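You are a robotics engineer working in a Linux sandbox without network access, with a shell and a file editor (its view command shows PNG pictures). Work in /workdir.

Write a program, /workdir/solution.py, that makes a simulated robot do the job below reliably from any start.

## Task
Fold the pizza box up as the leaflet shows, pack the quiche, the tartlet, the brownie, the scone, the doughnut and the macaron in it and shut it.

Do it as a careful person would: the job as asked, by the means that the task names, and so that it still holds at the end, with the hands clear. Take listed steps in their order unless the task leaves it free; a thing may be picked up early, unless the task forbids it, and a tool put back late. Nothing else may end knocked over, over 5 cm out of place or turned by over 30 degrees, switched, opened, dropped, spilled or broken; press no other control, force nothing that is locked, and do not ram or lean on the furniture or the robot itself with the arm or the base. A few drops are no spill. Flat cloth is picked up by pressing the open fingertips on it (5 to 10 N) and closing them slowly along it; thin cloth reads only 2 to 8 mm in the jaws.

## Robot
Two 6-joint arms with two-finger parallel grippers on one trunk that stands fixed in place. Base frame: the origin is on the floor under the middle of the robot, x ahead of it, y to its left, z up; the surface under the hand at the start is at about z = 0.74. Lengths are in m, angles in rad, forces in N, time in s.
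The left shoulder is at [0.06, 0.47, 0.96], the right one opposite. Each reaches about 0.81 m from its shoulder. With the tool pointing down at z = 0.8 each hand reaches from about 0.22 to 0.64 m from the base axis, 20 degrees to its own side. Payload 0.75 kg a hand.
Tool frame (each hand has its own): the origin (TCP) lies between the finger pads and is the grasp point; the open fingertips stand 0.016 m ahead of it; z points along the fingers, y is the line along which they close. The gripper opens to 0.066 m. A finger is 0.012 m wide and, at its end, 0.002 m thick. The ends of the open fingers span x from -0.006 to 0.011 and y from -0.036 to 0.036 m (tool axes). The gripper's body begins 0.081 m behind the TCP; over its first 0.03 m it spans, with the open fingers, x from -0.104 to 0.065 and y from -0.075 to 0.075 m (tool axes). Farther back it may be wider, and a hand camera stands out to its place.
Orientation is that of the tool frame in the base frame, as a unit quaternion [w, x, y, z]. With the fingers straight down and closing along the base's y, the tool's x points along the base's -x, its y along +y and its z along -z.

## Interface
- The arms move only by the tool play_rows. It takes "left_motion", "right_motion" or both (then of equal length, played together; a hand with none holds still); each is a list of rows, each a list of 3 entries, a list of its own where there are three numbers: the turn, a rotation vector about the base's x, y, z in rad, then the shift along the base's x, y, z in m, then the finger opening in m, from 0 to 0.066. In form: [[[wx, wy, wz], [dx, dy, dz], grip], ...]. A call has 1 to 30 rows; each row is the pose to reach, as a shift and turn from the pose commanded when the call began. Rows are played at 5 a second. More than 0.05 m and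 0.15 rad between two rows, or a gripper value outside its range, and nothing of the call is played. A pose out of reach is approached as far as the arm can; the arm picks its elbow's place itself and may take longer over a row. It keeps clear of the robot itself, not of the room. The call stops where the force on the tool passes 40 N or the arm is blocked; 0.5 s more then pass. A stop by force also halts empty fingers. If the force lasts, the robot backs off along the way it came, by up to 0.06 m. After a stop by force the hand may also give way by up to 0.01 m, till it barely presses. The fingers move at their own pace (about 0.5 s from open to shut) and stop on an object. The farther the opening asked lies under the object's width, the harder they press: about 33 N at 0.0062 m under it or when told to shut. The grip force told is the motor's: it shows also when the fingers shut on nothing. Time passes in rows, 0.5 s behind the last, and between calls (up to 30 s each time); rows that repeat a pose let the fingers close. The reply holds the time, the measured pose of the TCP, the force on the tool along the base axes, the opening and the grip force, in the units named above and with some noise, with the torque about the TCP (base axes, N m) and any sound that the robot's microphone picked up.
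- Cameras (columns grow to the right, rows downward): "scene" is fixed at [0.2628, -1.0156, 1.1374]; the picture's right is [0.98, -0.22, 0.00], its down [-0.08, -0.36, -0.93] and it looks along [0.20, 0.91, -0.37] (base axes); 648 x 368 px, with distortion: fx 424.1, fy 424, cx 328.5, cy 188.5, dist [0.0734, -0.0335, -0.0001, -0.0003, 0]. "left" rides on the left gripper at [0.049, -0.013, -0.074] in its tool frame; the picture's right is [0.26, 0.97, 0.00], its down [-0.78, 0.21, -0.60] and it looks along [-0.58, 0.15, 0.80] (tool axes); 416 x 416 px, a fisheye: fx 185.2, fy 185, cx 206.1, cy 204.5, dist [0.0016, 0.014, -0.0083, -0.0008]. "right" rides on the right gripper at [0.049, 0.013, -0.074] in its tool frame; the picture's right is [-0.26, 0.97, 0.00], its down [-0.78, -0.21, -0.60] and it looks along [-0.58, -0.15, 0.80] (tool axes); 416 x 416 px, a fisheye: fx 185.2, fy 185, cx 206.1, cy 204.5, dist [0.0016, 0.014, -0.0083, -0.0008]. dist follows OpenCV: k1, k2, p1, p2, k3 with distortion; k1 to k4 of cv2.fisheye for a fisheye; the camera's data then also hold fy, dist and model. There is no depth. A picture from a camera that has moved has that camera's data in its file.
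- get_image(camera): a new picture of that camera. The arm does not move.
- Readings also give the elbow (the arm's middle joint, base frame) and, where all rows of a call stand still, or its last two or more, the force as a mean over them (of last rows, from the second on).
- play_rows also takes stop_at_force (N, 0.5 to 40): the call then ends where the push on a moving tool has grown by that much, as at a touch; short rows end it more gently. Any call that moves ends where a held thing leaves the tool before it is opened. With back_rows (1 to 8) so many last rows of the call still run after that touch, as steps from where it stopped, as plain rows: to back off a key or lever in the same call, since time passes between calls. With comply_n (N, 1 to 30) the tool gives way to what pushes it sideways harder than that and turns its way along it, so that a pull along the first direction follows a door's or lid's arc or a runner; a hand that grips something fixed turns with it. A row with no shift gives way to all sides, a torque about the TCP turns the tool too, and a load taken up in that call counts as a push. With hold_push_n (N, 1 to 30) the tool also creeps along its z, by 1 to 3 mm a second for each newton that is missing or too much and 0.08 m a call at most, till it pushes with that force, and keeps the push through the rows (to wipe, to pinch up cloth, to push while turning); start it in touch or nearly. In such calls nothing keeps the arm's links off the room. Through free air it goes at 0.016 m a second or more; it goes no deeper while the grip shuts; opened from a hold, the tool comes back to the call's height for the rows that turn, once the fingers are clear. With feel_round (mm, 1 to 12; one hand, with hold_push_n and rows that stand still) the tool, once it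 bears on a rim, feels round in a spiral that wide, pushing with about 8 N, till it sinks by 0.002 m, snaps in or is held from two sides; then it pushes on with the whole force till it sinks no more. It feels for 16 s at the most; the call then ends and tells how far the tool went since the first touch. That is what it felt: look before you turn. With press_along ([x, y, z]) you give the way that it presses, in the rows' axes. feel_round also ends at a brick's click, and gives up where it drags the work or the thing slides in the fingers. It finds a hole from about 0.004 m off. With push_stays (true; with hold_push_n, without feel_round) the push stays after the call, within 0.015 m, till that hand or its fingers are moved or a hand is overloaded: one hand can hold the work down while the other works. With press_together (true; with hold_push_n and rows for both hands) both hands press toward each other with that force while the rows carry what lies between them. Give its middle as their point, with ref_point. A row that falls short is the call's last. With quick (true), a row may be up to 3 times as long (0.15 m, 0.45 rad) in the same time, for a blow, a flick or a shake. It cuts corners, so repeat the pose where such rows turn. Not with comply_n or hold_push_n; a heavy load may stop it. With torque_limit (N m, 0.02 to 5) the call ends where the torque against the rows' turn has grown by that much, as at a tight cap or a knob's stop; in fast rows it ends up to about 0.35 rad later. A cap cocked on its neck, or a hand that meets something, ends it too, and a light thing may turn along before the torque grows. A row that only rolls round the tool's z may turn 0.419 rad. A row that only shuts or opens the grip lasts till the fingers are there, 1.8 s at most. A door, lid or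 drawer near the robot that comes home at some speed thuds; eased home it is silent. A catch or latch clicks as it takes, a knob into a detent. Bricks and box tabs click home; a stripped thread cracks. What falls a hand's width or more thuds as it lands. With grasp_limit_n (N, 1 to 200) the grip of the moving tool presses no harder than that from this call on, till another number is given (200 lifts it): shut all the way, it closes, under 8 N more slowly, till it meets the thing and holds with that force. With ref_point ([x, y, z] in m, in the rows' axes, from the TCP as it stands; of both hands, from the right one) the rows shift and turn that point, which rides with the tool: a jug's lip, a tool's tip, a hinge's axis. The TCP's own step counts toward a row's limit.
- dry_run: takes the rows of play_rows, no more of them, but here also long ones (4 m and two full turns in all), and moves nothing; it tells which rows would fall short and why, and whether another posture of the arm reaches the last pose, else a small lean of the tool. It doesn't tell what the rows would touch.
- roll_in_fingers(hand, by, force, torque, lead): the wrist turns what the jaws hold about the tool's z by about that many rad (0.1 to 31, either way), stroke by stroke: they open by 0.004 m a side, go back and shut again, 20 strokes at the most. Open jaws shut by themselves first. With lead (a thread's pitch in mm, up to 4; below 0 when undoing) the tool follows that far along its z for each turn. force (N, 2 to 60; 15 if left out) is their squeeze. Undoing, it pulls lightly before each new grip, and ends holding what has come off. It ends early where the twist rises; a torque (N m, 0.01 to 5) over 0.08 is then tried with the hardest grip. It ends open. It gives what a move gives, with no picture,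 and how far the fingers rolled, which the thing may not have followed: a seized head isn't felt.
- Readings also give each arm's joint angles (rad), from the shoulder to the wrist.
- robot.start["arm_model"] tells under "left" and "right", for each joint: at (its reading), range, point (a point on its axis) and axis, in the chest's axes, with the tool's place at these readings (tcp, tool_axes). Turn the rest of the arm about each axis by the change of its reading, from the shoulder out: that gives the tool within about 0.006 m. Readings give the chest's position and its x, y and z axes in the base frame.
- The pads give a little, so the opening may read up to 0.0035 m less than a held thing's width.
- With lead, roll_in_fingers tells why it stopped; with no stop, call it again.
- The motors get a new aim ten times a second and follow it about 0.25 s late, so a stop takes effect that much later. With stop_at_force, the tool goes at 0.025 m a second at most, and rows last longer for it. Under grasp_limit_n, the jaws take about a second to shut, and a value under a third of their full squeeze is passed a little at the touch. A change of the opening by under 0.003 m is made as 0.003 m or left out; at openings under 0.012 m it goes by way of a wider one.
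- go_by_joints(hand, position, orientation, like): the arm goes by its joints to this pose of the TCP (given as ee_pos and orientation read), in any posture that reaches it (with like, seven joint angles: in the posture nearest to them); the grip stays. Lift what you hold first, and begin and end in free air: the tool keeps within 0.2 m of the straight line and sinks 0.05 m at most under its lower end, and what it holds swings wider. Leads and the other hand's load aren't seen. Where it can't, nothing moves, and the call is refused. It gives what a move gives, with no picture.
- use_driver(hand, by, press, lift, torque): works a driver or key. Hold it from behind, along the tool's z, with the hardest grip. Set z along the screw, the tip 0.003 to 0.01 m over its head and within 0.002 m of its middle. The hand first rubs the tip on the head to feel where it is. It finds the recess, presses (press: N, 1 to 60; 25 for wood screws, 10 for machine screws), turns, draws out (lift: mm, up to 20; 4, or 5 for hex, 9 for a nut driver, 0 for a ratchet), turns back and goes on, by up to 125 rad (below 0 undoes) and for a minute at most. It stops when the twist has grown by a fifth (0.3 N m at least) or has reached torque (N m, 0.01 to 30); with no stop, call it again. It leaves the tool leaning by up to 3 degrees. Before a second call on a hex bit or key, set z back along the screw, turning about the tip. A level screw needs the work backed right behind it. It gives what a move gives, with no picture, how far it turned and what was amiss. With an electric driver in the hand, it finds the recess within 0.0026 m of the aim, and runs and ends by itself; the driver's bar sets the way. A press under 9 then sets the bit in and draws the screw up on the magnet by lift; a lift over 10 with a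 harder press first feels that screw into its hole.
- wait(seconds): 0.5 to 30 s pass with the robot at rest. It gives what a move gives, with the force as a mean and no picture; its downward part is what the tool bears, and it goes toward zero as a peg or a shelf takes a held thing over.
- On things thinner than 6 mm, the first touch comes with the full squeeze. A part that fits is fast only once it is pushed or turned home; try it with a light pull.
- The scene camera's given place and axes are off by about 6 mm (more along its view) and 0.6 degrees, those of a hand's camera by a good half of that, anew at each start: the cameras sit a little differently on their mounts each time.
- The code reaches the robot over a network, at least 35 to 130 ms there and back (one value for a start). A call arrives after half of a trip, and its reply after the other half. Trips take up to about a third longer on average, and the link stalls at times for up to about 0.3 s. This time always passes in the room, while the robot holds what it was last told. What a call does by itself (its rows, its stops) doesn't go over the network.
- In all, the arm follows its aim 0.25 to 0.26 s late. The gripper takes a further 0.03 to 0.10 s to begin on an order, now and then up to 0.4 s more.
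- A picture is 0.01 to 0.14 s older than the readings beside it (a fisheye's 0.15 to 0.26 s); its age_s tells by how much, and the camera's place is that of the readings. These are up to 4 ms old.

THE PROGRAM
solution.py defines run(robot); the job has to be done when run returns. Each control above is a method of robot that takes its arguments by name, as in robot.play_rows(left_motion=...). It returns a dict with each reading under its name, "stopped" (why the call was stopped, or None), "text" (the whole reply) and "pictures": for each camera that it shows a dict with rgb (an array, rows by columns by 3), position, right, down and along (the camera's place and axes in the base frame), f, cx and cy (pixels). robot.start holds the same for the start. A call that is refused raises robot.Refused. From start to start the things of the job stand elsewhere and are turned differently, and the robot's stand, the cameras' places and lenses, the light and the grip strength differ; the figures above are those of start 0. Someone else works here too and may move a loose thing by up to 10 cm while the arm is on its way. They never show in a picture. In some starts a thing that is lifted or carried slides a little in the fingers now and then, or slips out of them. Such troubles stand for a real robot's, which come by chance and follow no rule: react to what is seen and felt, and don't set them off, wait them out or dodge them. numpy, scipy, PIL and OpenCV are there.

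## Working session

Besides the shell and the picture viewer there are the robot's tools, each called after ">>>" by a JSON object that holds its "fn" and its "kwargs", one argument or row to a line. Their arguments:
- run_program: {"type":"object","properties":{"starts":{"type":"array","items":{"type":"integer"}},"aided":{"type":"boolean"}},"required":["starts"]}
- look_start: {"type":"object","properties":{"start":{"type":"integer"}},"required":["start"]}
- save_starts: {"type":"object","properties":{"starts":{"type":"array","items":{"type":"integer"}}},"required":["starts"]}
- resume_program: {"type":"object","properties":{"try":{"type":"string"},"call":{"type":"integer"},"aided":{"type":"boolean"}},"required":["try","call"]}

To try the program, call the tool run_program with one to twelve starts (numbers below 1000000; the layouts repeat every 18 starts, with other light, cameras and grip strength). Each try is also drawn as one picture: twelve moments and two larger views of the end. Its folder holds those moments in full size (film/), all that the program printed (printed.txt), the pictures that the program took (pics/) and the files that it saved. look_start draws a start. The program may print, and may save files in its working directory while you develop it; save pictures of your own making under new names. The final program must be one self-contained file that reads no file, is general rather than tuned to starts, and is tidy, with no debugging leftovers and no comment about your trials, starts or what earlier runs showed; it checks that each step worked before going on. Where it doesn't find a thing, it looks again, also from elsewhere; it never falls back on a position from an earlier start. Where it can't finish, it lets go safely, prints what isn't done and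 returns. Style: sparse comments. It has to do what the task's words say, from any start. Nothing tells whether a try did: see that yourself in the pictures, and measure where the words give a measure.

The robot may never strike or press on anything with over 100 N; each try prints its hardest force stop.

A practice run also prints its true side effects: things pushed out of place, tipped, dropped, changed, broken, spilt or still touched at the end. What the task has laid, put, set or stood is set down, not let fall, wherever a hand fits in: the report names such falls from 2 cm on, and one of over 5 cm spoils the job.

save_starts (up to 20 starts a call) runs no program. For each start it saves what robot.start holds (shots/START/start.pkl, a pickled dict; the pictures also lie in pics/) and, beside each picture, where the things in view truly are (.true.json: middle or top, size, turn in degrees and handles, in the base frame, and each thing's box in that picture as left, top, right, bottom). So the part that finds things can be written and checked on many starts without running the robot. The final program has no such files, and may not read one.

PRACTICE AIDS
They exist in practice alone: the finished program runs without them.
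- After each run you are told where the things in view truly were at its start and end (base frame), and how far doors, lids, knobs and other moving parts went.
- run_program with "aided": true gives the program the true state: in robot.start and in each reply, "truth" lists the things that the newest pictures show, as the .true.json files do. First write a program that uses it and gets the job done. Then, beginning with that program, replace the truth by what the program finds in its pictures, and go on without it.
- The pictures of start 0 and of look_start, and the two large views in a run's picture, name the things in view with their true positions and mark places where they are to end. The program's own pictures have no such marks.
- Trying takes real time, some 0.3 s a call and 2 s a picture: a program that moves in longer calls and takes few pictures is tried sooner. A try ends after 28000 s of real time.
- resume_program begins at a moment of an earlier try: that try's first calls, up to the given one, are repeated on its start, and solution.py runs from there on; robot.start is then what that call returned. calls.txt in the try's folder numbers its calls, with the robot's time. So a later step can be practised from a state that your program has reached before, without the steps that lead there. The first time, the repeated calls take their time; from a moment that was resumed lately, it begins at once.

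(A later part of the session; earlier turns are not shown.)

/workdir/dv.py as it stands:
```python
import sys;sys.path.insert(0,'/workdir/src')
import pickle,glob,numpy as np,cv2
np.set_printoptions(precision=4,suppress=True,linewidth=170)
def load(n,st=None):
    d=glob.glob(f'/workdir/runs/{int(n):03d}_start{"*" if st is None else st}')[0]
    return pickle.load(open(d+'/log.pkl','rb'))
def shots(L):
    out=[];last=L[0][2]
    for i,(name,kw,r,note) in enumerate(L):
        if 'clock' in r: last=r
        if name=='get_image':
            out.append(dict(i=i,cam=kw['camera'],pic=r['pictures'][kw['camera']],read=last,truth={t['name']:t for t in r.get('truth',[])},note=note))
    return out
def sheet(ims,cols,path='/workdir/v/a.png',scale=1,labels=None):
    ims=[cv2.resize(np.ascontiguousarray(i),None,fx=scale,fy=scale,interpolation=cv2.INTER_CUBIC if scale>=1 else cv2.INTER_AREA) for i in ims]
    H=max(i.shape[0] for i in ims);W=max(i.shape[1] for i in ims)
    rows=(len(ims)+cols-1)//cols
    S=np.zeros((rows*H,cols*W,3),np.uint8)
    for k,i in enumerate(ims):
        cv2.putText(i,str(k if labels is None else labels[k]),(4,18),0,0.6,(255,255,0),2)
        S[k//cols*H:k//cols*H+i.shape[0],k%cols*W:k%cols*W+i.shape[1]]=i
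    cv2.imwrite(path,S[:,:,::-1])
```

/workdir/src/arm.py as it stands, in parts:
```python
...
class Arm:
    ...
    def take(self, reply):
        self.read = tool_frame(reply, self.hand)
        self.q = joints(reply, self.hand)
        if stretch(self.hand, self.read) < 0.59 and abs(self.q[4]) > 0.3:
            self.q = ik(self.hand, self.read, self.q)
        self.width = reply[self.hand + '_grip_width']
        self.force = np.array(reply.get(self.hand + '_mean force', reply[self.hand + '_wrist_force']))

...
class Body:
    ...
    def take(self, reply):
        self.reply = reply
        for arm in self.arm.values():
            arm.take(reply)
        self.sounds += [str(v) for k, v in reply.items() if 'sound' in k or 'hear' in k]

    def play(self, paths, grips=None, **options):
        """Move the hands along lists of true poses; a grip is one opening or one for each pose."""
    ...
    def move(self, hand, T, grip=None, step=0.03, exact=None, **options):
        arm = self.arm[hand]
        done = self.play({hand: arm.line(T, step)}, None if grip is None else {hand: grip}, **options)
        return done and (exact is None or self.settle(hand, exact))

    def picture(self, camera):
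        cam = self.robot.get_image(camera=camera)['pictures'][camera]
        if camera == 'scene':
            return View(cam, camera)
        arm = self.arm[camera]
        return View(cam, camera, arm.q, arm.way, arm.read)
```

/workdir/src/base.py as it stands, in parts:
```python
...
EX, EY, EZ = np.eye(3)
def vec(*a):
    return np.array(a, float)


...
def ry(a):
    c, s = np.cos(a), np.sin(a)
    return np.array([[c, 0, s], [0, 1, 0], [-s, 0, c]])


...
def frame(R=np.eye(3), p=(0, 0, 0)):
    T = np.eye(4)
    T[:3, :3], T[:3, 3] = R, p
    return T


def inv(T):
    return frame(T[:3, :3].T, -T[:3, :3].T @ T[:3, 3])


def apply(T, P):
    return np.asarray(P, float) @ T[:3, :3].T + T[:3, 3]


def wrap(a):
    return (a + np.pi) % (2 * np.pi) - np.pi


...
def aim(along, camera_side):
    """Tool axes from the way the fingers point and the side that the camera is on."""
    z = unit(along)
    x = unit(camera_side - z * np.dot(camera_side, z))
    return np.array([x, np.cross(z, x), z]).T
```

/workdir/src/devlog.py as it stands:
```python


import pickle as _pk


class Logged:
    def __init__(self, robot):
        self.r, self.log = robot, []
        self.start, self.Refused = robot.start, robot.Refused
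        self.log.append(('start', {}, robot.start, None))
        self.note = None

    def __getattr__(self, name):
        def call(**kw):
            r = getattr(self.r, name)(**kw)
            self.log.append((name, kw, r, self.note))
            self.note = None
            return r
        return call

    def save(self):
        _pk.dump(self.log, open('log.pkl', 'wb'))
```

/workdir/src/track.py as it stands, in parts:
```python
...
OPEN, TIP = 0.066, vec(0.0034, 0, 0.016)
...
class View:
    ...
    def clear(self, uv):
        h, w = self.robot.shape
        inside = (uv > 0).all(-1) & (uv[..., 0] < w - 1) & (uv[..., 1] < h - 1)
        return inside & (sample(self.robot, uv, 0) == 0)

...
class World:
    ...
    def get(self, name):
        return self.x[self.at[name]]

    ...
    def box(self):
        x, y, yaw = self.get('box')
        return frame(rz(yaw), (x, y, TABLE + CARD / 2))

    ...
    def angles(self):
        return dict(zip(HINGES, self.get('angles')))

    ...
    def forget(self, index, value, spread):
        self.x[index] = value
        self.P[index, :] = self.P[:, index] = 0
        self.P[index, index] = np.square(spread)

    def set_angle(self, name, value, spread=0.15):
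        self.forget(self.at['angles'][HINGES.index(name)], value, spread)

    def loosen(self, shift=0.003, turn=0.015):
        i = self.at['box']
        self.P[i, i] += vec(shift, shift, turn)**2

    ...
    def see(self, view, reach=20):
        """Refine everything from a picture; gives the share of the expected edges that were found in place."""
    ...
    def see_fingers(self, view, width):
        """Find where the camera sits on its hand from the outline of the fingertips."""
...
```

View /workdir/start0/pics/000_scene.png

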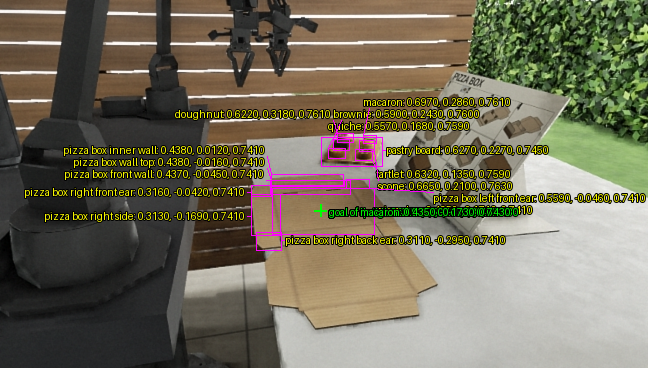

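```bash
cd /workdir && ls start0 start0/pics pics v shots/0 shots/0/pics runs/005_start0; cat src/exp2.py; python3 -c "
import json
d=json.load(open('shots/0/pics/000_scene.true.json'))
for t in (d if isinstance(d,list) else d.get('things',d)): print(t)
" | cut -c1-400; nproc
```

```text
pics:

runs/005_start0:
calls.txt
film
film.png
log.pkl
pics
printed.txt
solution.py

shots/0:
pics
start.pkl

shots/0/pics:
000_left.json
000_left.png
000_left.true.json
000_right.json
000_right.png
000_right.true.json
000_scene.json
000_scene.png
000_scene.true.json

start0:
pics

start0/pics:
000_left.json
000_left.png
000_right.json
000_right.png
000_scene.json
000_scene.png

v:
a.png
b.png
sc0.png
sc1.png

def run(robot):
    robot = Logged(robot)
    try: job(robot)
    finally: robot.save()

def job(robot):
    cmd = {h: tool_frame(robot.start, h) for h in HANDS}
    rng = np.random.default_rng(1)
    def move(h, T, step=0.04, hold=0):
        A = cmd[h]; w = logr(T[:3,:3] @ A[:3,:3].T); d = T[:3,3]-A[:3,3]
        n = int(max(np.linalg.norm(w)/0.12, np.linalg.norm(d)/step))+1
        q = ik(h, A)
        for k in range(1, n+1):
            B = blend(A, T, k/n); q2 = ik(h, B, q)
            if stretch(h, B) > 0.595 or (q2 < Q_LOW+.1).any() or (q2 > Q_HIGH-.1).any() or q2[4] < 0.3: return False
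            q = q2
        rows = [[(w*k/n).tolist(), (d*k/n).tolist(), 0.066] for k in range(1, n+1)]
        robot.note = (h, T.copy())
        r = robot.play_rows(**{h+'_motion': rows+[rows[-1]]*hold})
        cmd[h] = T.copy()
        bad = [v for k, v in r.items() if 'reach' in k]
        if bad or r['stopped']: print(h, T[:3,3], bad, r['stopped'])
        return True
    def sync(h, T):
        x, y, z, w = Rot.from_matrix(T[:3,:3]).as_quat()
        robot.note = (h, T.copy())
        r = robot.go_by_joints(hand=h, position=T[:3,3].tolist(), orientation=[w,x,y,z], like=np.insert(ik(h,T),2,0).tolist())
        cmd[h] = T.copy(); print(h, T[:3,3], r[h+'_ee_pos'], r['text'][:60].replace('\n',' '))
    park = {h: frame(aim(-EZ,-EX),(0.33,-SIGN[h]*0.42,0.95)) for h in HANDS}
    for h in HANDS: sync(h, park[h])
    for h in HANDS:
        s = SIGN[h]; n = 0
        while n < 22:
            p = vec(rng.uniform(0.3,0.52), -s*rng.uniform(-0.12,0.12) if h=='left' else rng.uniform(-0.4,0.05), rng.uniform(0.82,0.92))
            out = unit((p-SHOULDER[h])*[1,1,0]); a = rng.uniform(-1.5,1.5)
            T = frame(aim(-EZ+out*rng.uniform(0,0.8)+rng.normal(size=3)*[.25,.25,0], rz(a)@-out), p)
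            if not move(h, T): continue
            n += 1
            robot.get_image(camera=h)
            for k in range(3):
                q = ik(h, cmd[h]); dq = rng.choice([-1,1],6)*rng.uniform(0.04,0.07,6)
                T2 = fk(h, q+dq)
                if T2[2,3] > 0.80: move(h, T2)
        sync(h, park[h])
{'name': 'pizza box', 'centre': [0.435, -0.171, 0.741], 'size': [0.193, 0.203, 0.003], 'yaw': 179.0, 'tilt': 0, 'foot_top_z': [0.74, 0.743], 'box': [272, 188, 374, 234]}
{'name': 'quiche', 'centre': [0.557, 0.168, 0.759], 'size': [0.05, 0.05, 0.019], 'yaw': -24.0, 'tilt': 0, 'foot_top_z': [0.75, 0.769], 'box': [328, 148, 345, 158]}
{'name': 'pizza box inside', 'top': [0.435, -0.173, 0.743], 'size': [0.166, 0.166], 'yaw': 179.0}
{'name': 'tartlet', 'centre': [0.632, 0.135, 0.759], 'size': [0.05, 0.05, 0.019], 'yaw': -24.0, 'tilt': 0, 'foot_top_z': [0.75, 0.769], 'box': [355, 149, 372, 160]}
{'name': 'brownie', 'centre': [0.59, 0.243, 0.76], 'size': [0.046, 0.04, 0.021], 'yaw': -24.0, 'tilt': 0, 'foot_top_z': [0.75, 0.771], 'box': [333, 139, 349, 150]}
{'name': 'scone', 'centre': [0.665, 0.21, 0.763], 'size': [0.046, 0.046, 0.026], 'yaw': -24.0, 'tilt': 0, 'foot_top_z': [0.75, 0.775], 'box': [359, 140, 374, 151]}
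{'name': 'doughnut', 'centre': [0.622, 0.318, 0.761], 'size': [0.052, 0.052, 0.022], 'yaw': -24.0, 'tilt': 0, 'foot_top_z': [0.75, 0.771], 'box': [337, 133, 353, 142]}
{'name': 'macaron', 'centre': [0.697, 0.286, 0.761], 'size': [0.044, 0.044, 0.022], 'yaw': -24.0, 'tilt': 0, 'foot_top_z': [0.75, 0.772], 'box': [363, 135, 376, 143]}
{'name': 'pizza box right front ear', 'centre': [0.316, -0.042, 0.741], 'handles': [[0.32, -0.019, 0.741]], 'moves': 'turns', 'axis': [1.0, -0.02, 0.0], 'pivot': [0.314, -0.071, 0.741], 'now': -0.0, 'shut_open': [90.0, 0.0], 'box': [251, 185, 271, 196]}
{'name': 'pizza box right side', 'centre': [0.313, -0.169, 0.741], 'moves': 'turns', 'axis': [0.02, 1.0, 0.0], 'pivot': [0.338, -0.17, 0.741], 'now': 0.0, 'shut_open': [90.0, 0.0], 'box': [251, 194, 280, 235]}
{'name': 'pizza box front wall', 'centre': [0.437, -0.045, 0.741], 'moves': 'turns', 'axis': [1.0, -0.02, 0.0], 'pivot': [0.437, -0.07, 0.741], 'now': -0.0, 'shut_open': [90.0, 0.0], 'box': [270, 180, 350, 194]}
{'name': 'pizza box wall top', 'centre': [0.438, -0.016, 0.741], 'moves': 'turns', 'axis': [1.0, -0.02, 0.0], 'pivot': [0.438, -0.02, 0.741], 'now': -0.0, 'shut_open': [90.0, 0.0], 'box': [271, 180, 344, 186]}
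{'name': 'pizza box inner wall', 'centre': [0.438, 0.012, 0.741], 'handles': [[0.439, 0.028, 0.741]], 'moves': 'turns', 'axis': [1.0, -0.02, 0.0], 'pivot': [0.438, -0.013, 0.741], 'now': 0.0, 'shut_open': [90.0, 0.0], 'box': [271, 174, 343, 185]}
{'name': 'pastry board', 'centre': [0.627, 0.227, 0.745], 'size': [0.16, 0.25, 0.01], 'yaw': -24.0, 'tilt': 0, 'foot_top_z': [0.74, 0.75], 'box': [321, 137, 382, 166]}
{'name': 'pizza box right back ear', 'centre': [0.311, -0.295, 0.741], 'handles': [[0.315, -0.317, 0.741]], 'moves': 'turns', 'axis': [-1.0, 0.02, 0.0], 'pivot': [0.311, -0.267, 0.741], 'now': 0.0, 'shut_open': [90.0, 0.0], 'box': [256, 232, 281, 250]}
{'name': 'pizza box left front ear', 'centre': [0.559, -0.046, 0.741], 'handles': [[0.549, -0.023, 0.741]], 'moves': 'turns', 'axis': [1.0, -0.02, 0.0], 'pivot': [0.559, -0.076, 0.741], 'now': -0.0, 'shut_open': [90.0, 0.0], 'box': [346, 179, 369, 188]}
2
```

```bash
cd /workdir && python3 -c "
from dv import *
L=load(4)
for name,kw,r,note in L[:6]:
    print(name,[k for k in r.keys()], [t['name'] for t in r.get('truth',[])][:30])
print(L[2][2]['text'][:1500])
"; cat runs/004_start0/calls.txt | head
```

```text
start ['stopped', 'text', 'clock', 'left_ee_pos', 'left_orientation', 'left_wrist_force', 'left_ft_torque', 'left_grip_width', 'left_finger_force', 'left_joint angles', 'left_elbow', 'right_ee_pos', 'right_orientation', 'right_wrist_force', 'right_ft_torque', 'right_grip_width', 'right_finger_force', 'right_joint angles', 'right_elbow', 'chest position', 'chest axes', 'truth', 'pictures', 'arm_model'] ['pizza box', 'quiche', 'pizza box inside', 'tartlet', 'brownie', 'scone', 'doughnut', 'macaron', 'pizza box right front ear', 'pizza box right side', 'pizza box front wall', 'pizza box wall top', 'pizza box inner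 wall', 'pastry board', 'pizza box right back ear', 'pizza box left front ear']
play_rows ['stopped', 'text', 'clock', 'left_ee_pos', 'left_orientation', 'left_wrist_force', 'left_ft_torque', 'left_grip_width', 'left_finger_force', 'left_joint angles', 'left_elbow', 'right_ee_pos', 'right_orientation', 'right_wrist_force', 'right_ft_torque', 'right_grip_width', 'right_finger_force', 'right_joint angles', 'right_elbow', "right joints allow a turn about the tool's z of", 'chest position', 'chest axes', 'truth', 'pictures'] ['pizza box', 'quiche', 'pizza box inside', 'tartlet', 'brownie', 'scone', 'doughnut', 'macaron', 'pizza box right side', 'pizza box right front ear', 'pizza box front wall', 'pizza box right back ear', 'pizza box back wall', 'pizza box wall top', 'pizza box inner wall', 'pizza box left side']
get_image ['stopped', 'text', 'taken', 'truth', 'pictures'] ['pizza box', 'quiche', 'pizza box inside', 'tartlet', 'brownie', 'scone', 'doughnut', 'macaron', 'pizza box right side', 'pizza box right front ear', 'pizza box front wall', 'pizza box right back ear', 'pizza box back wall', 'pizza box wall top', 'pizza box inner wall', 'pizza box left side']
play_rows ['stopped', 'text', 'clock', 'left_ee_pos', 'left_orientation', 'left_wrist_force', 'left_ft_torque', 'left_grip_width', 'left_finger_force', 'left_joint angles', 'left_elbow', 'right_ee_pos', 'right_orientation', 'right_wrist_force', 'right_ft_torque', 'right_grip_width', 'right_finger_force', 'right_joint angles', 'right_elbow', "right joints allow a turn about the tool's z of", 'chest position', 'chest axes', 'truth', 'pictures'] ['pizza box', 'quiche', 'pizza box inside', 'tartlet', 'brownie', 'scone', 'doughnut', 'macaron', 'pizza box left side', 'pizza box front wall', 'pizza box right side', 'pizza box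 back wall', 'pizza box wall top', 'pizza box left front ear', 'pizza box inner wall', 'pizza box right front ear']
get_image ['stopped', 'text', 'taken', 'truth', 'pictures'] ['pizza box', 'quiche', 'pizza box inside', 'tartlet', 'brownie', 'scone', 'doughnut', 'macaron', 'pizza box left side', 'pizza box front wall', 'pizza box right side', 'pizza box back wall', 'pizza box wall top', 'pizza box left front ear', 'pizza box inner wall', 'pizza box right front ear']
play_rows ['stopped', 'text', 'clock', 'left_ee_pos', 'left_orientation', 'left_wrist_force', 'left_ft_torque', 'left_grip_width', 'left_finger_force', 'left_joint angles', 'left_elbow', 'right_ee_pos', 'right_orientation', 'right_wrist_force', 'right_ft_torque', 'right_grip_width', 'right_finger_force', 'right_joint angles', 'right_elbow', "right joints allow a turn about the tool's z of", 'chest position', 'chest axes', 'truth', 'pictures'] ['pizza box', 'quiche', 'pizza box inside', 'tartlet', 'brownie', 'scone', 'doughnut', 'macaron', 'pizza box back wall', 'pizza box right back ear', 'pizza box lid', 'pizza box left back ear', 'pizza box right lid wing', 'pizza box right side', 'pizza box left lid wing', 'pizza box left side']
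taken
1 1.8 s play_rows
2 1.8 s get_image
3 3.2 s play_rows
4 3.2 s get_image
5 4.8 s play_rows
6 4.9 s get_image
7 6.4 s play_rows
8 6.5 s get_image
9 10.1 s play_rows
10 10.1 s get_image
```

```bash
cd /workdir && cat > src/dev.py <<'EOF'


TRUE = {'side+': 'left side', 'side-': 'right side', 'front ear+': 'left front ear', 'front ear-': 'right front ear',
        'back ear+': 'left back ear', 'back ear-': 'right back ear', 'wing+': 'left lid wing', 'wing-': 'right lid wing',
        'front': 'front wall', 'top': 'wall top', 'inner': 'inner wall', 'back': 'back wall', 'lid': 'lid', 'flap': 'lid flap'}


def truth(reply):
    return {t['name']: t for t in reply.get('truth', [])}


def tell(B, label, hand=None, names=None):
    r = B.robot.log[-1][2]
    t = truth(r)
    s = f'{len(B.robot.log) - 1} {label}:'
    for k, n in TRUE.items():
        a = t.get('pizza box ' + n)
        if a and (abs(a['now']) > 1.5 if names is None else k in names):
            s += f" {k}={a['now']:.0f}"
    if 'pizza box' in t:
        b = t['pizza box']
        s += f" box({b['centre'][0]*1e3:.0f},{b['centre'][1]*1e3:.0f},{b['centre'][2]*1e3:.0f},{wrap(np.radians(b['yaw'] - 180)) * 57.3:.0f},t{b['tilt']})"
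    for h in ([hand] if isinstance(hand, str) else hand or []):
        a = B.arm[h]
        p = apply(inv(B.world.box), apply(a.pose, TIP)) * 1e3
        s += f" {h[0]} tip({p[0]:.1f},{p[1]:.1f},{p[2]:.1f}) w{a.width*1e3:.1f} g{B.reply[h + '_finger_force']:.0f} F{a.force.round(0)}"
    if B.sounds:
        s += ' ' + str(B.sounds)
        B.sounds.clear()
    print(s)


def begin(robot):
    B = Body(robot)
    b = truth(robot.start)['pizza box']
    B.world.forget(B.world.at['box'], [b['centre'][0], b['centre'][1], wrap(np.radians(b['yaw'] - 180))], [.002, .002, .01])
    return B


def held(R, point, local=TIP):
    return frame(R, point - R @ local)


def look(B, hand, fingers=True):
    v = B.picture(hand)
    if fingers and hand != 'scene':
        B.world.see_fingers(v, B.arm[hand].width)
    return B.world.see(v)


def run(robot):
    np.set_printoptions(precision=4, suppress=True, linewidth=170)
    robot = Logged(robot)
    try:
        job(robot)
    finally:
        robot.save()
EOF
cat > src/exp3.py <<'EOF'


def job(robot):
    B = begin(robot); W = B.world; h = 'right'
    def pose(u, v, z, along=-EZ, cam=-EY, local=TIP):
        return W.box @ held(aim(along, cam), vec(u, v, z), local)
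    for p in [(0, -0.02, .14), (-.06, -.04, .10), (-.117, -.03, .05), (-.117, -.03, .015)]:
        B.move(h, pose(*p), exact=.001); print(look(B, h))
    B.move(h, pose(-.117, -.03, .008), exact=.001); B.picture('scene')
    tell(B, 'above', h)
    # finger A on the base
    A = TIP + vec(0, .034, 0)
    R0 = aim(-EZ, -EY)
    print('closing axis', R0[:, 1])
    if R0[0, 1] < 0: A[1] *= -1
    def roll(phi, z, w, u=-.086):
        a = A.copy(); a[1] = np.sign(A[1]) * (w / 2 + .001)
        return W.box @ held(ry(phi) @ R0, vec(u, -.03, z), a)
    B.move(h, roll(-0.045, .008, .066)); 
    B.move(h, roll(-0.045, -.004, .066), step=.004); tell(B, 'press', h); B.picture(h)
    B.play({h: [roll(-0.045, -.004, .061)] * 6}, {h: 0.0}, grasp_limit_n=6); tell(B, 'close', h); B.picture(h)
    for phi in (.05, .15, .3, .45, .6, .75):
        B.move(h, roll(phi, -.004, B.arm[h].width)); tell(B, f'roll {phi}', h); B.picture(h); B.picture('scene')
    B.play({h: [B.arm[h].goal] * 4}, {h: OPEN}); tell(B, 'open', h)
    B.move(h, roll(.75, .08, .066)); tell(B, 'up', h); B.picture('scene')
    B.take(robot.wait(seconds=5)); tell(B, 'wait', h)
EOF
cat > mk.sh <<'EOF'
#!/bin/bash
cd /workdir
cat src/base.py src/model.py src/track.py src/arm.py src/devlog.py src/dev.py $(for f in "$@"; do echo src/$f.py; done) > solution.py
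python3 -m py_compile solution.py
EOF
chmod +x mk.sh && ./mk.sh exp3
```

```text
(no output)
```

>>> {"fn": "run_program", "kwargs": {
  "starts": [0],
  "aided": true
}}

```text
start 0: the program ran to its end; ended at 38 s after 50 calls; force stops 1, the hardest at 40 N; side effects: tartbox is still touched; picture: runs/006_start0/film.png
truly, at the start (base frame, m): pizza box middle [0.435, -0.171, 0.741], turned 179.0 degrees; quiche middle [0.557, 0.168, 0.759], turned -24.0 degrees; pizza box inside top [0.435, -0.173, 0.743], turned 179.0 degrees; tartlet middle [0.632, 0.135, 0.759], turned -24.0 degrees; brownie middle [0.59, 0.243, 0.76], turned -24.0 degrees; scone middle [0.665, 0.21, 0.763], turned -24.0 degrees; doughnut middle [0.622, 0.318, 0.761], turned -24.0 degrees; macaron middle [0.697, 0.286, 0.761], turned -24.0 degrees; pizza box right front ear middle [0.316, -0.042, 0.741], turned to -0.0 degrees (shut 90.0, open 0.0); pizza box right side middle [0.313, -0.169, 0.741], turned to 0.0 degrees (shut 90.0, open 0.0); pizza box front wall middle [0.437, -0.045, 0.741], turned to -0.0 degrees (shut 90.0, open 0.0); pizza box wall top middle [0.438, -0.016, 0.741], turned to -0.0 degrees (shut 90.0, open 0.0); pizza box inner wall middle [0.438, 0.012, 0.741], turned to 0.0 degrees (shut 90.0, open 0.0); pastry board middle [0.627, 0.227, 0.745], turned -24.0 degrees; pizza box right back ear middle [0.311, -0.295, 0.741], turned to 0.0 degrees (shut 90.0, open 0.0); pizza box left front ear middle [0.559, -0.046, 0.741], turned to -0.0 degrees (shut 90.0, open 0.0)
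truly, at the end (base frame, m): pizza box middle [0.435, -0.176, 0.835], turned 178.0 degrees; quiche middle [0.557, 0.168, 0.759], turned -24.0 degrees; pizza box inside top [0.434, -0.178, 0.836], turned 178.0 degrees; tartlet middle [0.632, 0.135, 0.759], turned -24.0 degrees; brownie middle [0.59, 0.243, 0.76], turned -24.0 degrees; scone middle [0.665, 0.21, 0.763], turned -24.0 degrees; doughnut middle [0.622, 0.318, 0.761], turned -24.0 degrees; macaron middle [0.697, 0.286, 0.761], turned -24.0 degrees; pizza box right side middle [0.315, -0.173, 0.815], turned to 0.7 degrees (shut 90.0, open 0.0); pizza box right back ear middle [0.311, -0.299, 0.818], turned to 0.7 degrees (shut 90.0, open 0.0); pizza box back wall middle [0.431, -0.303, 0.836], turned to -3.9 degrees (shut 90.0, open 0.0); pizza box right front ear middle [0.319, -0.046, 0.812], turned to 0.7 degrees (shut 90.0, open 0.0); pizza box front wall middle [0.439, -0.05, 0.832], turned to 0.5 degrees (shut 90.0, open 0.0); pizza box wall top middle [0.439, -0.021, 0.831], turned to -0.1 degrees (shut 90.0, open 0.0); pizza box left side middle [0.554, -0.18, 0.856], turned to 0.0 degrees (shut 90.0, open 0.0); pizza box right lid wing middle [0.319, -0.424, 0.808], turned to 0.2 degrees (shut 90.0, open 0.0)
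truly, parts that move: pizza box right front ear turns from 90 (shut) to 0 (open) degrees: -0 at the start, -0 to 0.7 on the way, 0.7 at the end; pizza box right side turns from 90 (shut) to 0 (open) degrees: 0 at the start, 0 to 6.5 on the way, 0.7 at the end; pizza box front wall turns from 90 (shut) to 0 (open) degrees: -0 at the start, -0 to 0.6 on the way, 0.5 at the end; pizza box wall top turns from 90 (shut) to 0 (open) degrees: -0 at the start, -0.1 to -0 on the way, -0.1 at the end; pizza box inner wall turns from 90 (shut) to 0 (open) degrees: 0 at the start, 0 to 0 on the way, -0 at the end; pizza box right back ear turns from 90 (shut) to 0 (open) degrees: 0 at the start, 0 to 0.7 on the way, 0.7 at the end; pizza box left front ear turns from 90 (shut) to 0 (open) degrees: -0 at the start, -0 to -0 on the way, -0 at the end; pizza box back wall turns from 90 (shut) to 0 (open) degrees: -0 at the start, -3.9 to 0.8 on the way, -3.9 at the end
(np.int64(169), np.int64(173))
(np.int64(163), np.int64(173))
(np.int64(122), np.int64(136))
(np.int64(91), np.int64(126))
23 above: box(435,-171,741,-1,t0) r tip(-118.9,-29.5,7.0) w66.0 g0 F[1. 1. 2.]
closing axis [-1.  0.  0.]
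25 press: box(435,-171,741,-1,t0) r tip(-120.6,-31.1,-0.4) w65.6 g0 F[-5. -5. 19.]
27 close: box(435,-170,741,-1,t0) r tip(-117.3,-29.7,-0.9) w57.8 g5 F[-5. -5. 14.]
29 roll 0.05: side-=6 box(436,-169,741,-1,t0) r tip(-115.3,-28.7,1.7) w57.6 g4 F[-4. -4. 13.]
32 roll 0.15: box(434,-168,741,-1,t0) r tip(-112.4,-27.9,4.2) w47.3 g0 F[-1. -1.  6.]
35 roll 0.3: box(429,-167,741,-1,t0) r tip(-110.0,-27.9,4.8) w26.4 g0 F[-2. -1.  3.]
38 roll 0.45: box(432,-167,741,-1,t0) r tip(-102.1,-26.8,3.3) w7.0 g0 F[-3. -2.  1.]
41 roll 0.6: box(434,-167,741,-1,t0) r tip(-93.3,-26.7,-0.0) w0.0 g12 F[-3. -2.  3.]
44 roll 0.75: box(436,-167,741,-1,t0) r tip(-90.5,-26.3,-0.2) w0.0 g12 F[-4. -2.  5.]
stopped: stopped in row 1 (right hand): the force on the tool passed its limit at 40 N (the readings are from after the stop); the commanded pose is now the measured one
47 open: box(452,-162,743,-2,t1) r tip(-93.6,-21.1,20.3) w55.3 g0 F[-8. -3. 16.]
48 up: back=-4 box(437,-176,828,-2,t6) r tip(-110.8,-32.5,100.4) w66.0 g0 F[ 3.  2. -2.]
50 wait: back=-4 box(435,-176,835,-2,t10) r tip(-112.7,-33.1,101.4) w66.0 g0 F[ 3.  2. -2.]
```

```bash
cd /workdir && python3 -c "
from dv import *
S=shots(load(6))
sheet([s['pic']['rgb'] for s in S if s['cam']=='right'][3:],4,scale=0.9,labels=[s['i'] for s in S if s['cam']=='right'][3:])
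"
```

```text
(no output)
```

View /workdir/v/a.png

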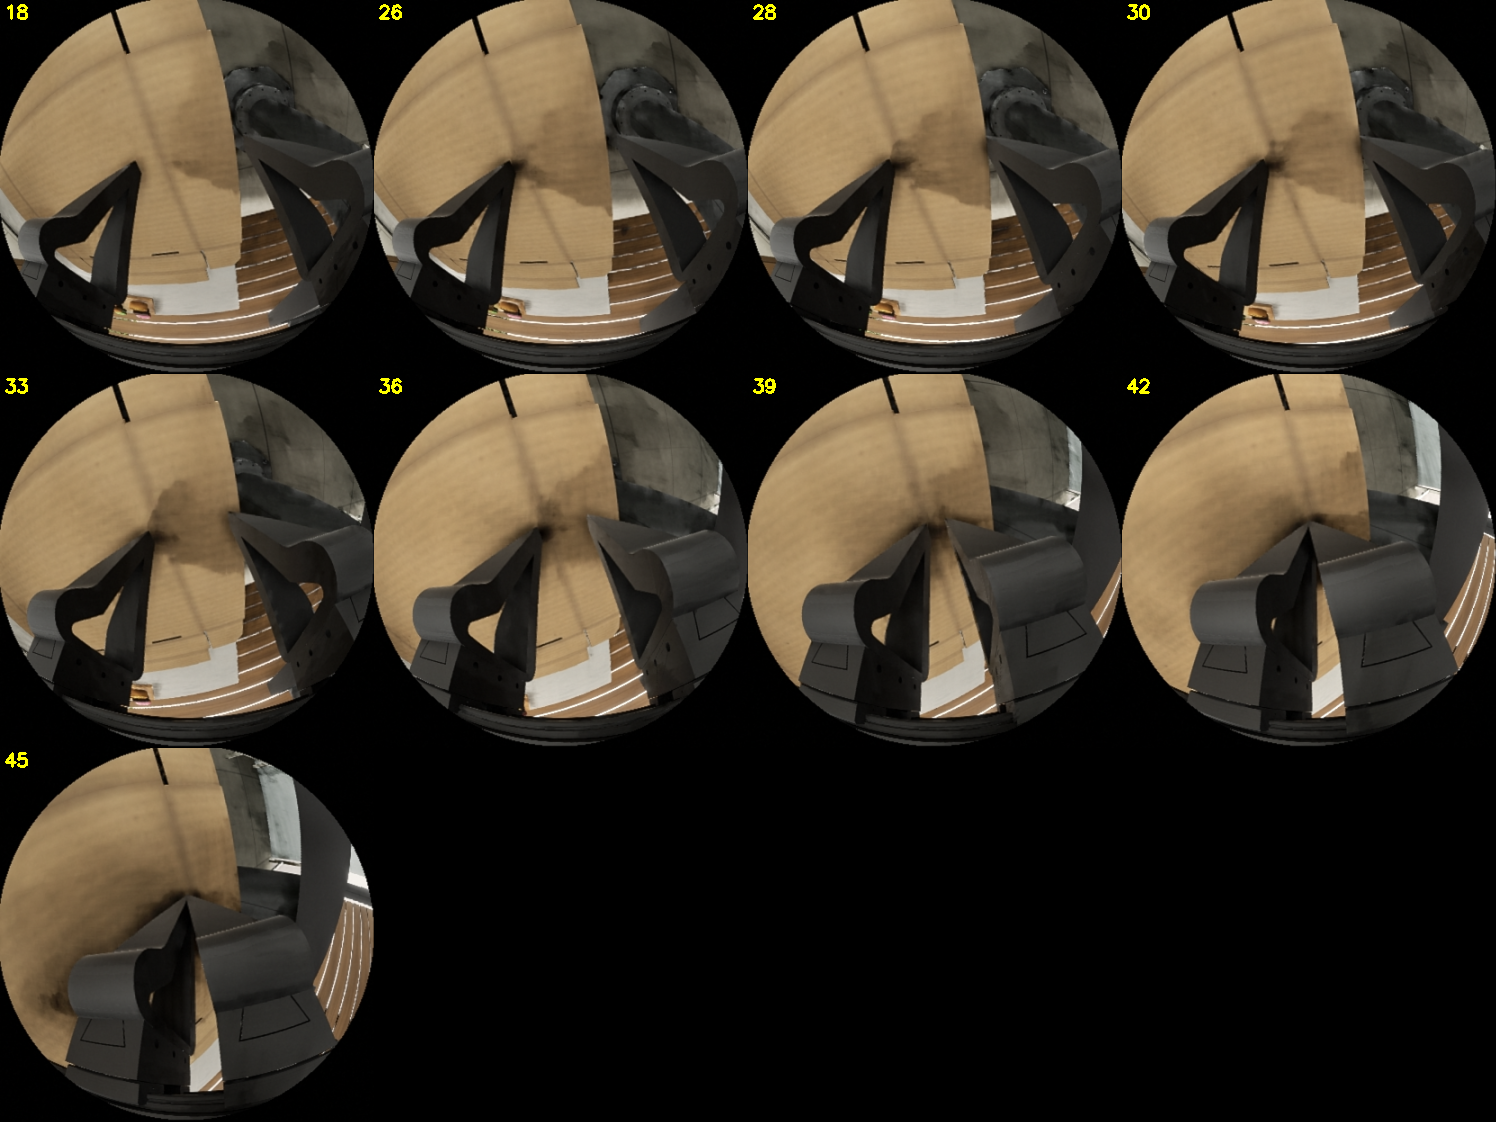

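View /workdir/runs/006_start0/film.png

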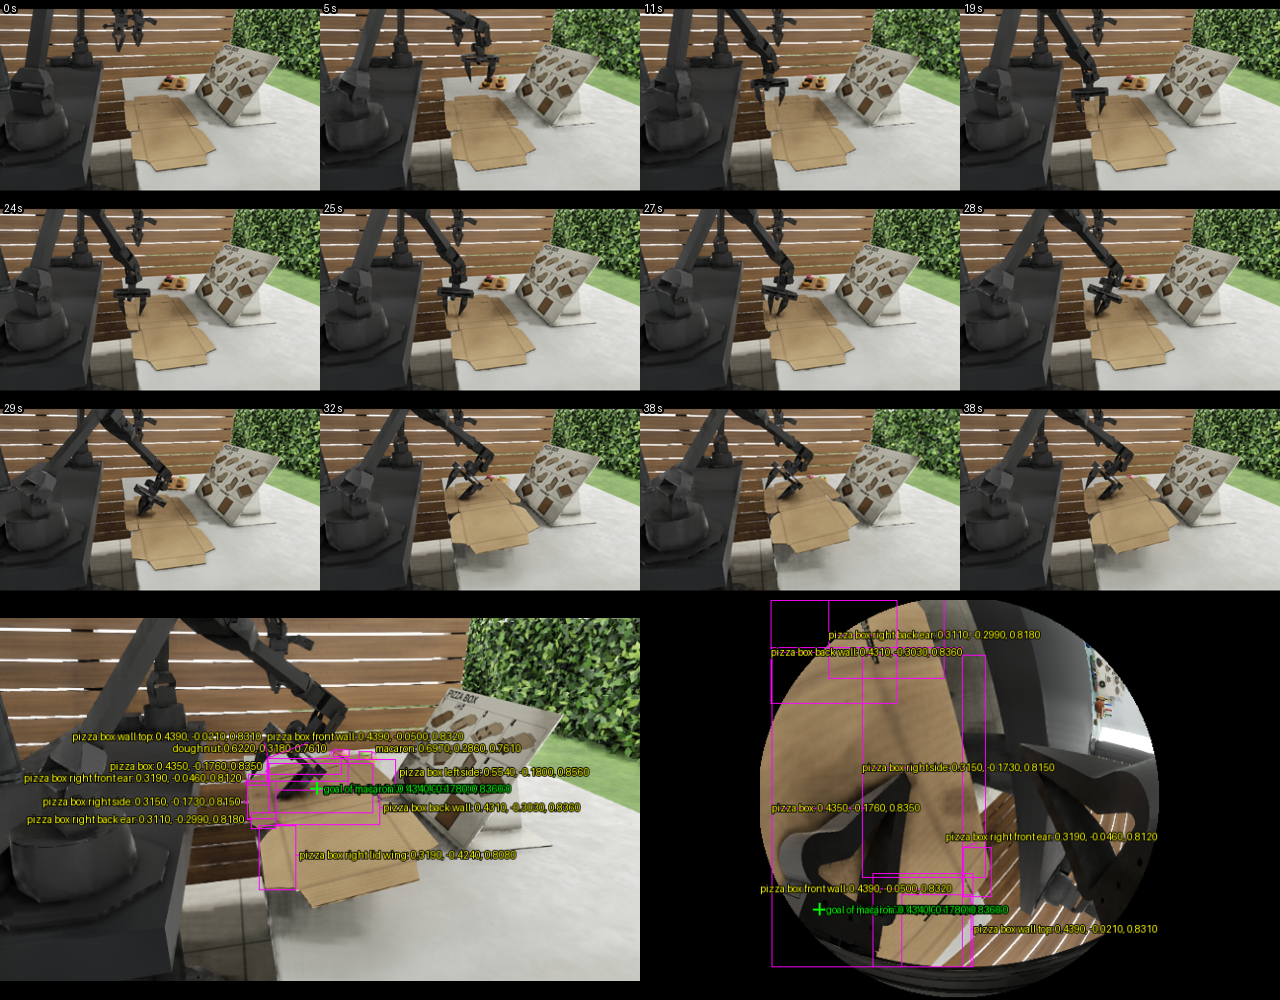

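```bash
cd /workdir && python3 -c "
from dv import *
L=load(6)
for i in range(24,36):
    name,kw,r,note=L[i]
    t={t['name']:t for t in r.get('truth',[])}
    print(i,name,t.get('pizza box right side',{}).get('now'),t['pizza box']['centre'],r.get('clock'),r.get('right_grip_width'),r.get('right_finger_force'),r.get('right_wrist_force'), len(kw.get('right_motion',[])))
print(L[27][2]['text'][:1800])
"
```

```text
24 play_rows 0.0 [0.435, -0.171, 0.741] 19.6 0.066 0.1 [1.9, 1.0, -1.0] 1
25 play_rows 0.1 [0.435, -0.171, 0.741] 20.9 0.0656 0.0 [-4.8, -4.6, 18.6] 4
26 get_image 0.1 [0.435, -0.171, 0.741] None None None None 0
27 play_rows 0.3 [0.435, -0.17, 0.741] 22.8 0.0578 5.0 [-5.6, -4.3, 12.3] 6
28 get_image 0.3 [0.435, -0.17, 0.741] None None None None 0
29 play_rows 6.4 [0.436, -0.169, 0.741] 23.6 0.0576 4.5 [-3.9, -3.7, 12.6] 1
30 get_image 6.4 [0.436, -0.169, 0.741] None None None None 0
31 get_image 6.5 [0.437, -0.169, 0.741] None None None None 0
32 play_rows 0.0 [0.434, -0.168, 0.741] 25.1 0.0473 0.1 [-1.0, -1.2, 5.6] 1
33 get_image 0.0 [0.433, -0.168, 0.741] None None None None 0
34 get_image 0.0 [0.433, -0.168, 0.741] None None None None 0
35 play_rows 0.1 [0.429, -0.167, 0.741] 26.4 0.0264 0.3 [-1.5, -1.4, 3.4] 2
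clock: 22.8
left_ee_pos: [0.4032, 0.2404, 0.9956]
left_orientation: [-0.01, 0.001, 1.0, 0.007]
left_wrist_force: [-0.3, 0.0, -1.0]
left_mean force: [-0.03, 0.07, 0.21]
left_ft_torque: [0.01, 0.04, -0.06]
left_grip_width: 0.066
left_finger_force: 0.1
left_joint angles: [0.59, 0.213, 0.0, 1.51, 0.0, 1.445, 0.586]
left_elbow: [0.161, 0.4019, 1.241]
right_ee_pos: [0.3138, -0.1866, 0.7576]
right_orientation: [-0.034, 0.71, -0.703, 0.026]
right_wrist_force: [-5.6, -4.3, 12.3]
right_mean force: [-4.87, -4.73, 14.02]
right_ft_torque: [-0.17, -0.3, -0.19]
right_grip_width: 0.0578
right_finger_force: 5.0
right_joint angles: [0.871, 0.478, 0.0, 2.033, -0.108, 0.571, -0.621]
right_elbow: [0.1829, -0.324, 1.1989]
right joints allow a turn about the tool's z of: [3.665, -2.443]
chest position: [-0.0002, -0.0, 0.9601]
chest axes: [[1.0, 0.0, 0.0002], [0.0, 1.0, 0.0], [-0.0002, 0.0, 1.0]]
```

```bash
cd /workdir && cat > src/exp4.py <<'EOF'


def job(robot):
    B = begin(robot); W = B.world; h = 'right'
    def pose(u, v, z, along=-EZ, cam=-EY, local=TIP):
        return W.box @ held(aim(along, cam), vec(u, v, z), local)
    for p in [(0, -0.02, .14), (-.06, -.04, .10), (-.117, -.03, .05), (-.117, -.03, .015)]:
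        B.move(h, pose(*p), exact=.001); look(B, h)
    R0 = aim(-EZ, -EY)
    def roll(phi, z, w, u=-.086):
        return W.box @ held(ry(phi) @ R0, vec(u, -.03, z), TIP - vec(0, w / 2 + .001, 0))
    for phi0, depth, squeeze in ((-.06, -.009, 6), (-.06, -.009, 10), (-.14, -.009, 6)):
        print('---', phi0, depth, squeeze)
        B.move(h, roll(phi0, .012, .066), grip=OPEN, exact=.001); look(B, h)
        B.move(h, roll(phi0, depth, .066), step=.004); tell(B, 'press', h)
        B.play({h: [roll(phi0, depth, w) for w in np.linspace(.066, .058, 6)]}, {h: 0.0}, grasp_limit_n=squeeze); tell(B, 'close', h)
        for phi in (0, .05, .1, .15, .22, .3, .45, .6, .75):
            B.move(h, roll(phi, depth, B.arm[h].width)); tell(B, f'roll {phi}', h)
            if B.arm[h].width < .047: break
        w = B.arm[h].width
        B.picture(h); B.picture('scene')
        B.play({h: [roll(phi, 0.002, x) for x in np.linspace(w, OPEN, 6)]}, {h: np.linspace(w, OPEN, 6)}); tell(B, 'open', h)
        B.move(h, roll(phi, .08, .066)); tell(B, 'up', h); B.picture('scene')
        B.take(robot.wait(seconds=5)); tell(B, 'wait', h)
        B.move(h, roll(0, .08, .066)); W.loosen(); look(B, h)
        if phi > .5: break
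EOF
./mk.sh exp4
```

```text
(no output)
```

>>> {"fn": "run_program", "kwargs": {
  "starts": [0],
  "aided": true
}}

```text
start 0: the program ran to its end; ended at 69 s after 56 calls; force stops 0; side effects: none; picture: runs/007_start0/film.png
truly, at the start (base frame, m): pizza box middle [0.435, -0.171, 0.741], turned 179.0 degrees; quiche middle [0.557, 0.168, 0.759], turned -24.0 degrees; pizza box inside top [0.435, -0.173, 0.743], turned 179.0 degrees; tartlet middle [0.632, 0.135, 0.759], turned -24.0 degrees; brownie middle [0.59, 0.243, 0.76], turned -24.0 degrees; scone middle [0.665, 0.21, 0.763], turned -24.0 degrees; doughnut middle [0.622, 0.318, 0.761], turned -24.0 degrees; macaron middle [0.697, 0.286, 0.761], turned -24.0 degrees; pizza box right front ear middle [0.316, -0.042, 0.741], turned to -0.0 degrees (shut 90.0, open 0.0); pizza box right side middle [0.313, -0.169, 0.741], turned to 0.0 degrees (shut 90.0, open 0.0); pizza box front wall middle [0.437, -0.045, 0.741], turned to -0.0 degrees (shut 90.0, open 0.0); pizza box wall top middle [0.438, -0.016, 0.741], turned to -0.0 degrees (shut 90.0, open 0.0); pizza box inner wall middle [0.438, 0.012, 0.741], turned to 0.0 degrees (shut 90.0, open 0.0); pastry board middle [0.627, 0.227, 0.745], turned -24.0 degrees; pizza box right back ear middle [0.311, -0.295, 0.741], turned to 0.0 degrees (shut 90.0, open 0.0); pizza box left front ear middle [0.559, -0.046, 0.741], turned to -0.0 degrees (shut 90.0, open 0.0)
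truly, at the end (base frame, m): pizza box middle [0.446, -0.165, 0.741], turned 178.0 degrees; quiche middle [0.557, 0.168, 0.759], turned -24.0 degrees; pizza box inside top [0.446, -0.167, 0.743], turned 178.0 degrees; tartlet middle [0.632, 0.135, 0.759], turned -24.0 degrees; brownie middle [0.59, 0.243, 0.76], turned -24.0 degrees; scone middle [0.665, 0.21, 0.763], turned -24.0 degrees; doughnut middle [0.622, 0.318, 0.761], turned -24.0 degrees; macaron middle [0.697, 0.286, 0.761], turned -24.0 degrees; pizza box right side middle [0.326, -0.162, 0.749], turned to 18.5 degrees (shut 90.0, open 0.0); pizza box right back ear middle [0.322, -0.288, 0.75], turned to 0.2 degrees (shut 90.0, open 0.0); pizza box right front ear middle [0.329, -0.034, 0.749], turned to -0.0 degrees (shut 90.0, open 0.0); pizza box back wall middle [0.442, -0.292, 0.741], turned to 0.0 degrees (shut 90.0, open 0.0); pizza box front wall middle [0.45, -0.039, 0.742], turned to 0.3 degrees (shut 90.0, open 0.0); pizza box right lid wing middle [0.327, -0.414, 0.742], turned to 0.0 degrees (shut 90.0, open 0.0); pizza box wall top middle [0.45, -0.01, 0.742], turned to 0.0 degrees (shut 90.0, open 0.0); pizza box inner wall middle [0.451, 0.018, 0.742], turned to 0.0 degrees (shut 90.0, open 0.0)
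truly, parts that move: pizza box right front ear turns from 90 (shut) to 0 (open) degrees: -0 at the start, -0 to -0 on the way, -0 at the end; pizza box right side turns from 90 (shut) to 0 (open) degrees: 0 at the start, 0 to 46.2 on the way, 18.5 at the end; pizza box front wall turns from 90 (shut) to 0 (open) degrees: -0 at the start, -0 to 0.3 on the way, 0.3 at the end; pizza box wall top turns from 90 (shut) to 0 (open) degrees: -0 at the start, -0 to -0 on the way, 0 at the end; pizza box inner wall turns from 90 (shut) to 0 (open) degrees: 0 at the start, 0 to 0 on the way, 0 at the end; pizza box right back ear turns from 90 (shut) to 0 (open) degrees: 0 at the start, 0 to 0.2 on the way, 0.2 at the end; pizza box left front ear turns from 90 (shut) to 0 (open) degrees: -0 at the start, -0 to -0 on the way, -0 at the end; pizza box back wall turns from 90 (shut) to 0 (open) degrees: -0 at the start, -0 to 0.1 on the way, 0 at the end
--- -0.06 -0.009 6
19 press: box(440,-168,741,-2,t0) r tip(-116.9,-29.7,-1.3) w65.3 g0 F[-7. -8. 24.]
20 close: box(440,-167,741,-2,t0) r tip(-113.1,-26.4,-1.0) w60.0 g4 F[-7. -6. 23.]
21 roll 0: side-=5 box(441,-167,741,-2,t0) r tip(-112.4,-26.5,0.7) w59.8 g4 F[-6. -6. 23.]
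22 roll 0.05: side-=8 box(441,-167,741,-2,t0) r tip(-112.3,-26.5,2.4) w59.8 g4 F[-5. -6. 21.]
23 roll 0.1: side-=12 box(441,-167,741,-2,t0) r tip(-111.8,-26.3,3.9) w59.5 g7 F[-5. -6. 22.]
24 roll 0.15: side-=15 box(441,-167,741,-2,t0) r tip(-111.4,-26.5,5.0) w59.3 g6 F[-6. -5. 20.]
25 roll 0.22: side-=20 box(441,-167,741,-2,t0) r tip(-111.1,-26.8,7.1) w59.0 g5 F[-3. -4. 20.]
26 roll 0.3: side-=24 box(441,-167,741,-2,t0) r tip(-110.1,-27.0,9.4) w58.8 g5 F[-3. -4. 18.]
27 roll 0.45: side-=6 box(436,-166,741,-1,t0) r tip(-107.0,-27.3,10.6) w43.5 g0 F[ 2.  0. 10.]
30 open: side-=6 box(437,-167,741,-1,t0) r tip(-116.0,-30.4,16.6) w66.0 g0 F[ 2.  2. -2.]
31 up: side-=6 box(437,-167,741,-1,t0) r tip(-117.0,-31.0,94.7) w66.0 g0 F[-0. -0. -2.]
33 wait: side-=6 box(437,-167,741,-1,t0) r tip(-116.5,-30.2,96.4) w66.0 g0 F[ 0. -0. -1.]
--- -0.06 -0.009 10
39 press: side-=6 box(439,-166,741,-2,t0) r tip(-118.6,-26.7,-3.0) w65.5 g0 F[-6. -7. 20.]
40 close: side-=6 box(440,-165,741,-2,t0) r tip(-115.9,-22.0,-2.7) w61.4 g8 F[-6. -3. 18.]
41 roll 0: side-=11 box(440,-165,741,-2,t0) r tip(-115.3,-22.2,-0.6) w61.0 g10 F[-5. -3. 17.]
42 roll 0.05: side-=15 box(440,-165,741,-2,t0) r tip(-114.9,-22.2,1.0) w60.9 g9 F[-4. -3. 14.]
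43 roll 0.1: side-=18 box(440,-165,741,-2,t0) r tip(-114.8,-22.1,2.5) w60.7 g8 F[-4. -2. 15.]
44 roll 0.15: side-=22 box(440,-165,741,-2,t0) r tip(-113.9,-22.1,4.3) w60.4 g9 F[-4. -2. 15.]
45 roll 0.22: side-=27 box(440,-165,741,-2,t0) r tip(-113.4,-22.2,6.3) w59.8 g8 F[-2. -1. 13.]
46 roll 0.3: side-=32 box(440,-165,741,-2,t0) r tip(-115.2,-21.8,8.5) w53.9 g6 F[-5. -1. 10.]
47 roll 0.45: side-=38 box(443,-165,741,-2,t0) r tip(-115.4,-22.0,11.0) w47.6 g5 F[-5. -2. 12.]
48 roll 0.6: side-=46 box(444,-165,741,-2,t0) r tip(-112.7,-21.8,14.1) w46.7 g10 F[-6. -3. 12.]
51 open: side-=18 box(446,-165,741,-2,t0) r tip(-114.1,-29.1,22.4) w66.0 g0 F[ 3.  2. -2.]
52 up: side-=18 box(446,-165,741,-2,t0) r tip(-114.0,-29.6,100.2) w66.0 g0 F[ 0. -0. -1.]
54 wait: side-=18 box(446,-165,741,-2,t0) r tip(-113.7,-29.1,101.7) w66.0 g0 F[ 0. -0. -2.]
```

```bash
cd /workdir && cat > src/exp5.py <<'EOF'


def job(robot):
    B = begin(robot); W = B.world; h = 'right'
    def pose(u, v, z, along=-EZ, cam=-EY, local=TIP):
        return W.box @ held(aim(along, cam), vec(u, v, z), local)
    for p in [(0, -0.02, .14), (-.06, -.04, .10), (-.117, -.03, .05)]:
        B.move(h, pose(*p), exact=.001); look(B, h)
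    R0 = aim(-EZ, -EY)
    def roll(phi, z, w, u=-.086):
        return W.box @ held(ry(phi) @ R0, vec(u, -.0, z), TIP - vec(0, w / 2 + .001, 0))
    def ang():
        return np.radians(truth(robot.log[-1][2])['pizza box right side']['now'])
    def release(phi):
        w = B.arm[h].width
        B.play({h: [roll(phi, 0.003, x) for x in np.linspace(w, OPEN, 6)]}, {h: np.linspace(w, OPEN, 6)}); tell(B, 'open', h)
        B.move(h, roll(phi, .06, .066)); B.move(h, roll(0, .07, .066)); tell(B, 'up', h)
        B.take(robot.wait(seconds=5)); tell(B, 'wait', h)
        W.loosen(); W.set_angle('side-', ang(), .03); print(look(B, h), np.degrees(W.angles['side-']))
    for rnd in range(4):
        phi0, depth, squeeze = -.05, -.009, 8
        print('---')
        B.move(h, roll(phi0, .012, .066), grip=OPEN, exact=.001)
        B.move(h, roll(phi0, depth, .066), step=.004); tell(B, 'press', h)
        w = .0095 + .0496 * np.cos(ang())
        for k in range(3):
            B.play({h: [roll(phi0, depth, x) for x in np.linspace(B.arm[h].width, w, 6)]}, {h: 0.0}, grasp_limit_n=squeeze); tell(B, 'close', h)
            w = B.arm[h].width
            if B.reply['right_finger_force'] > 3 and rnd == 0: break
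        for phi in (.1, .25, .4, .55, .7, .85):
            B.move(h, roll(phi, depth, B.arm[h].width)); tell(B, f'roll {phi}', h)
        B.picture(h); B.picture('scene')
        release(phi)
EOF
./mk.sh exp5
```

```text
(no output)
```

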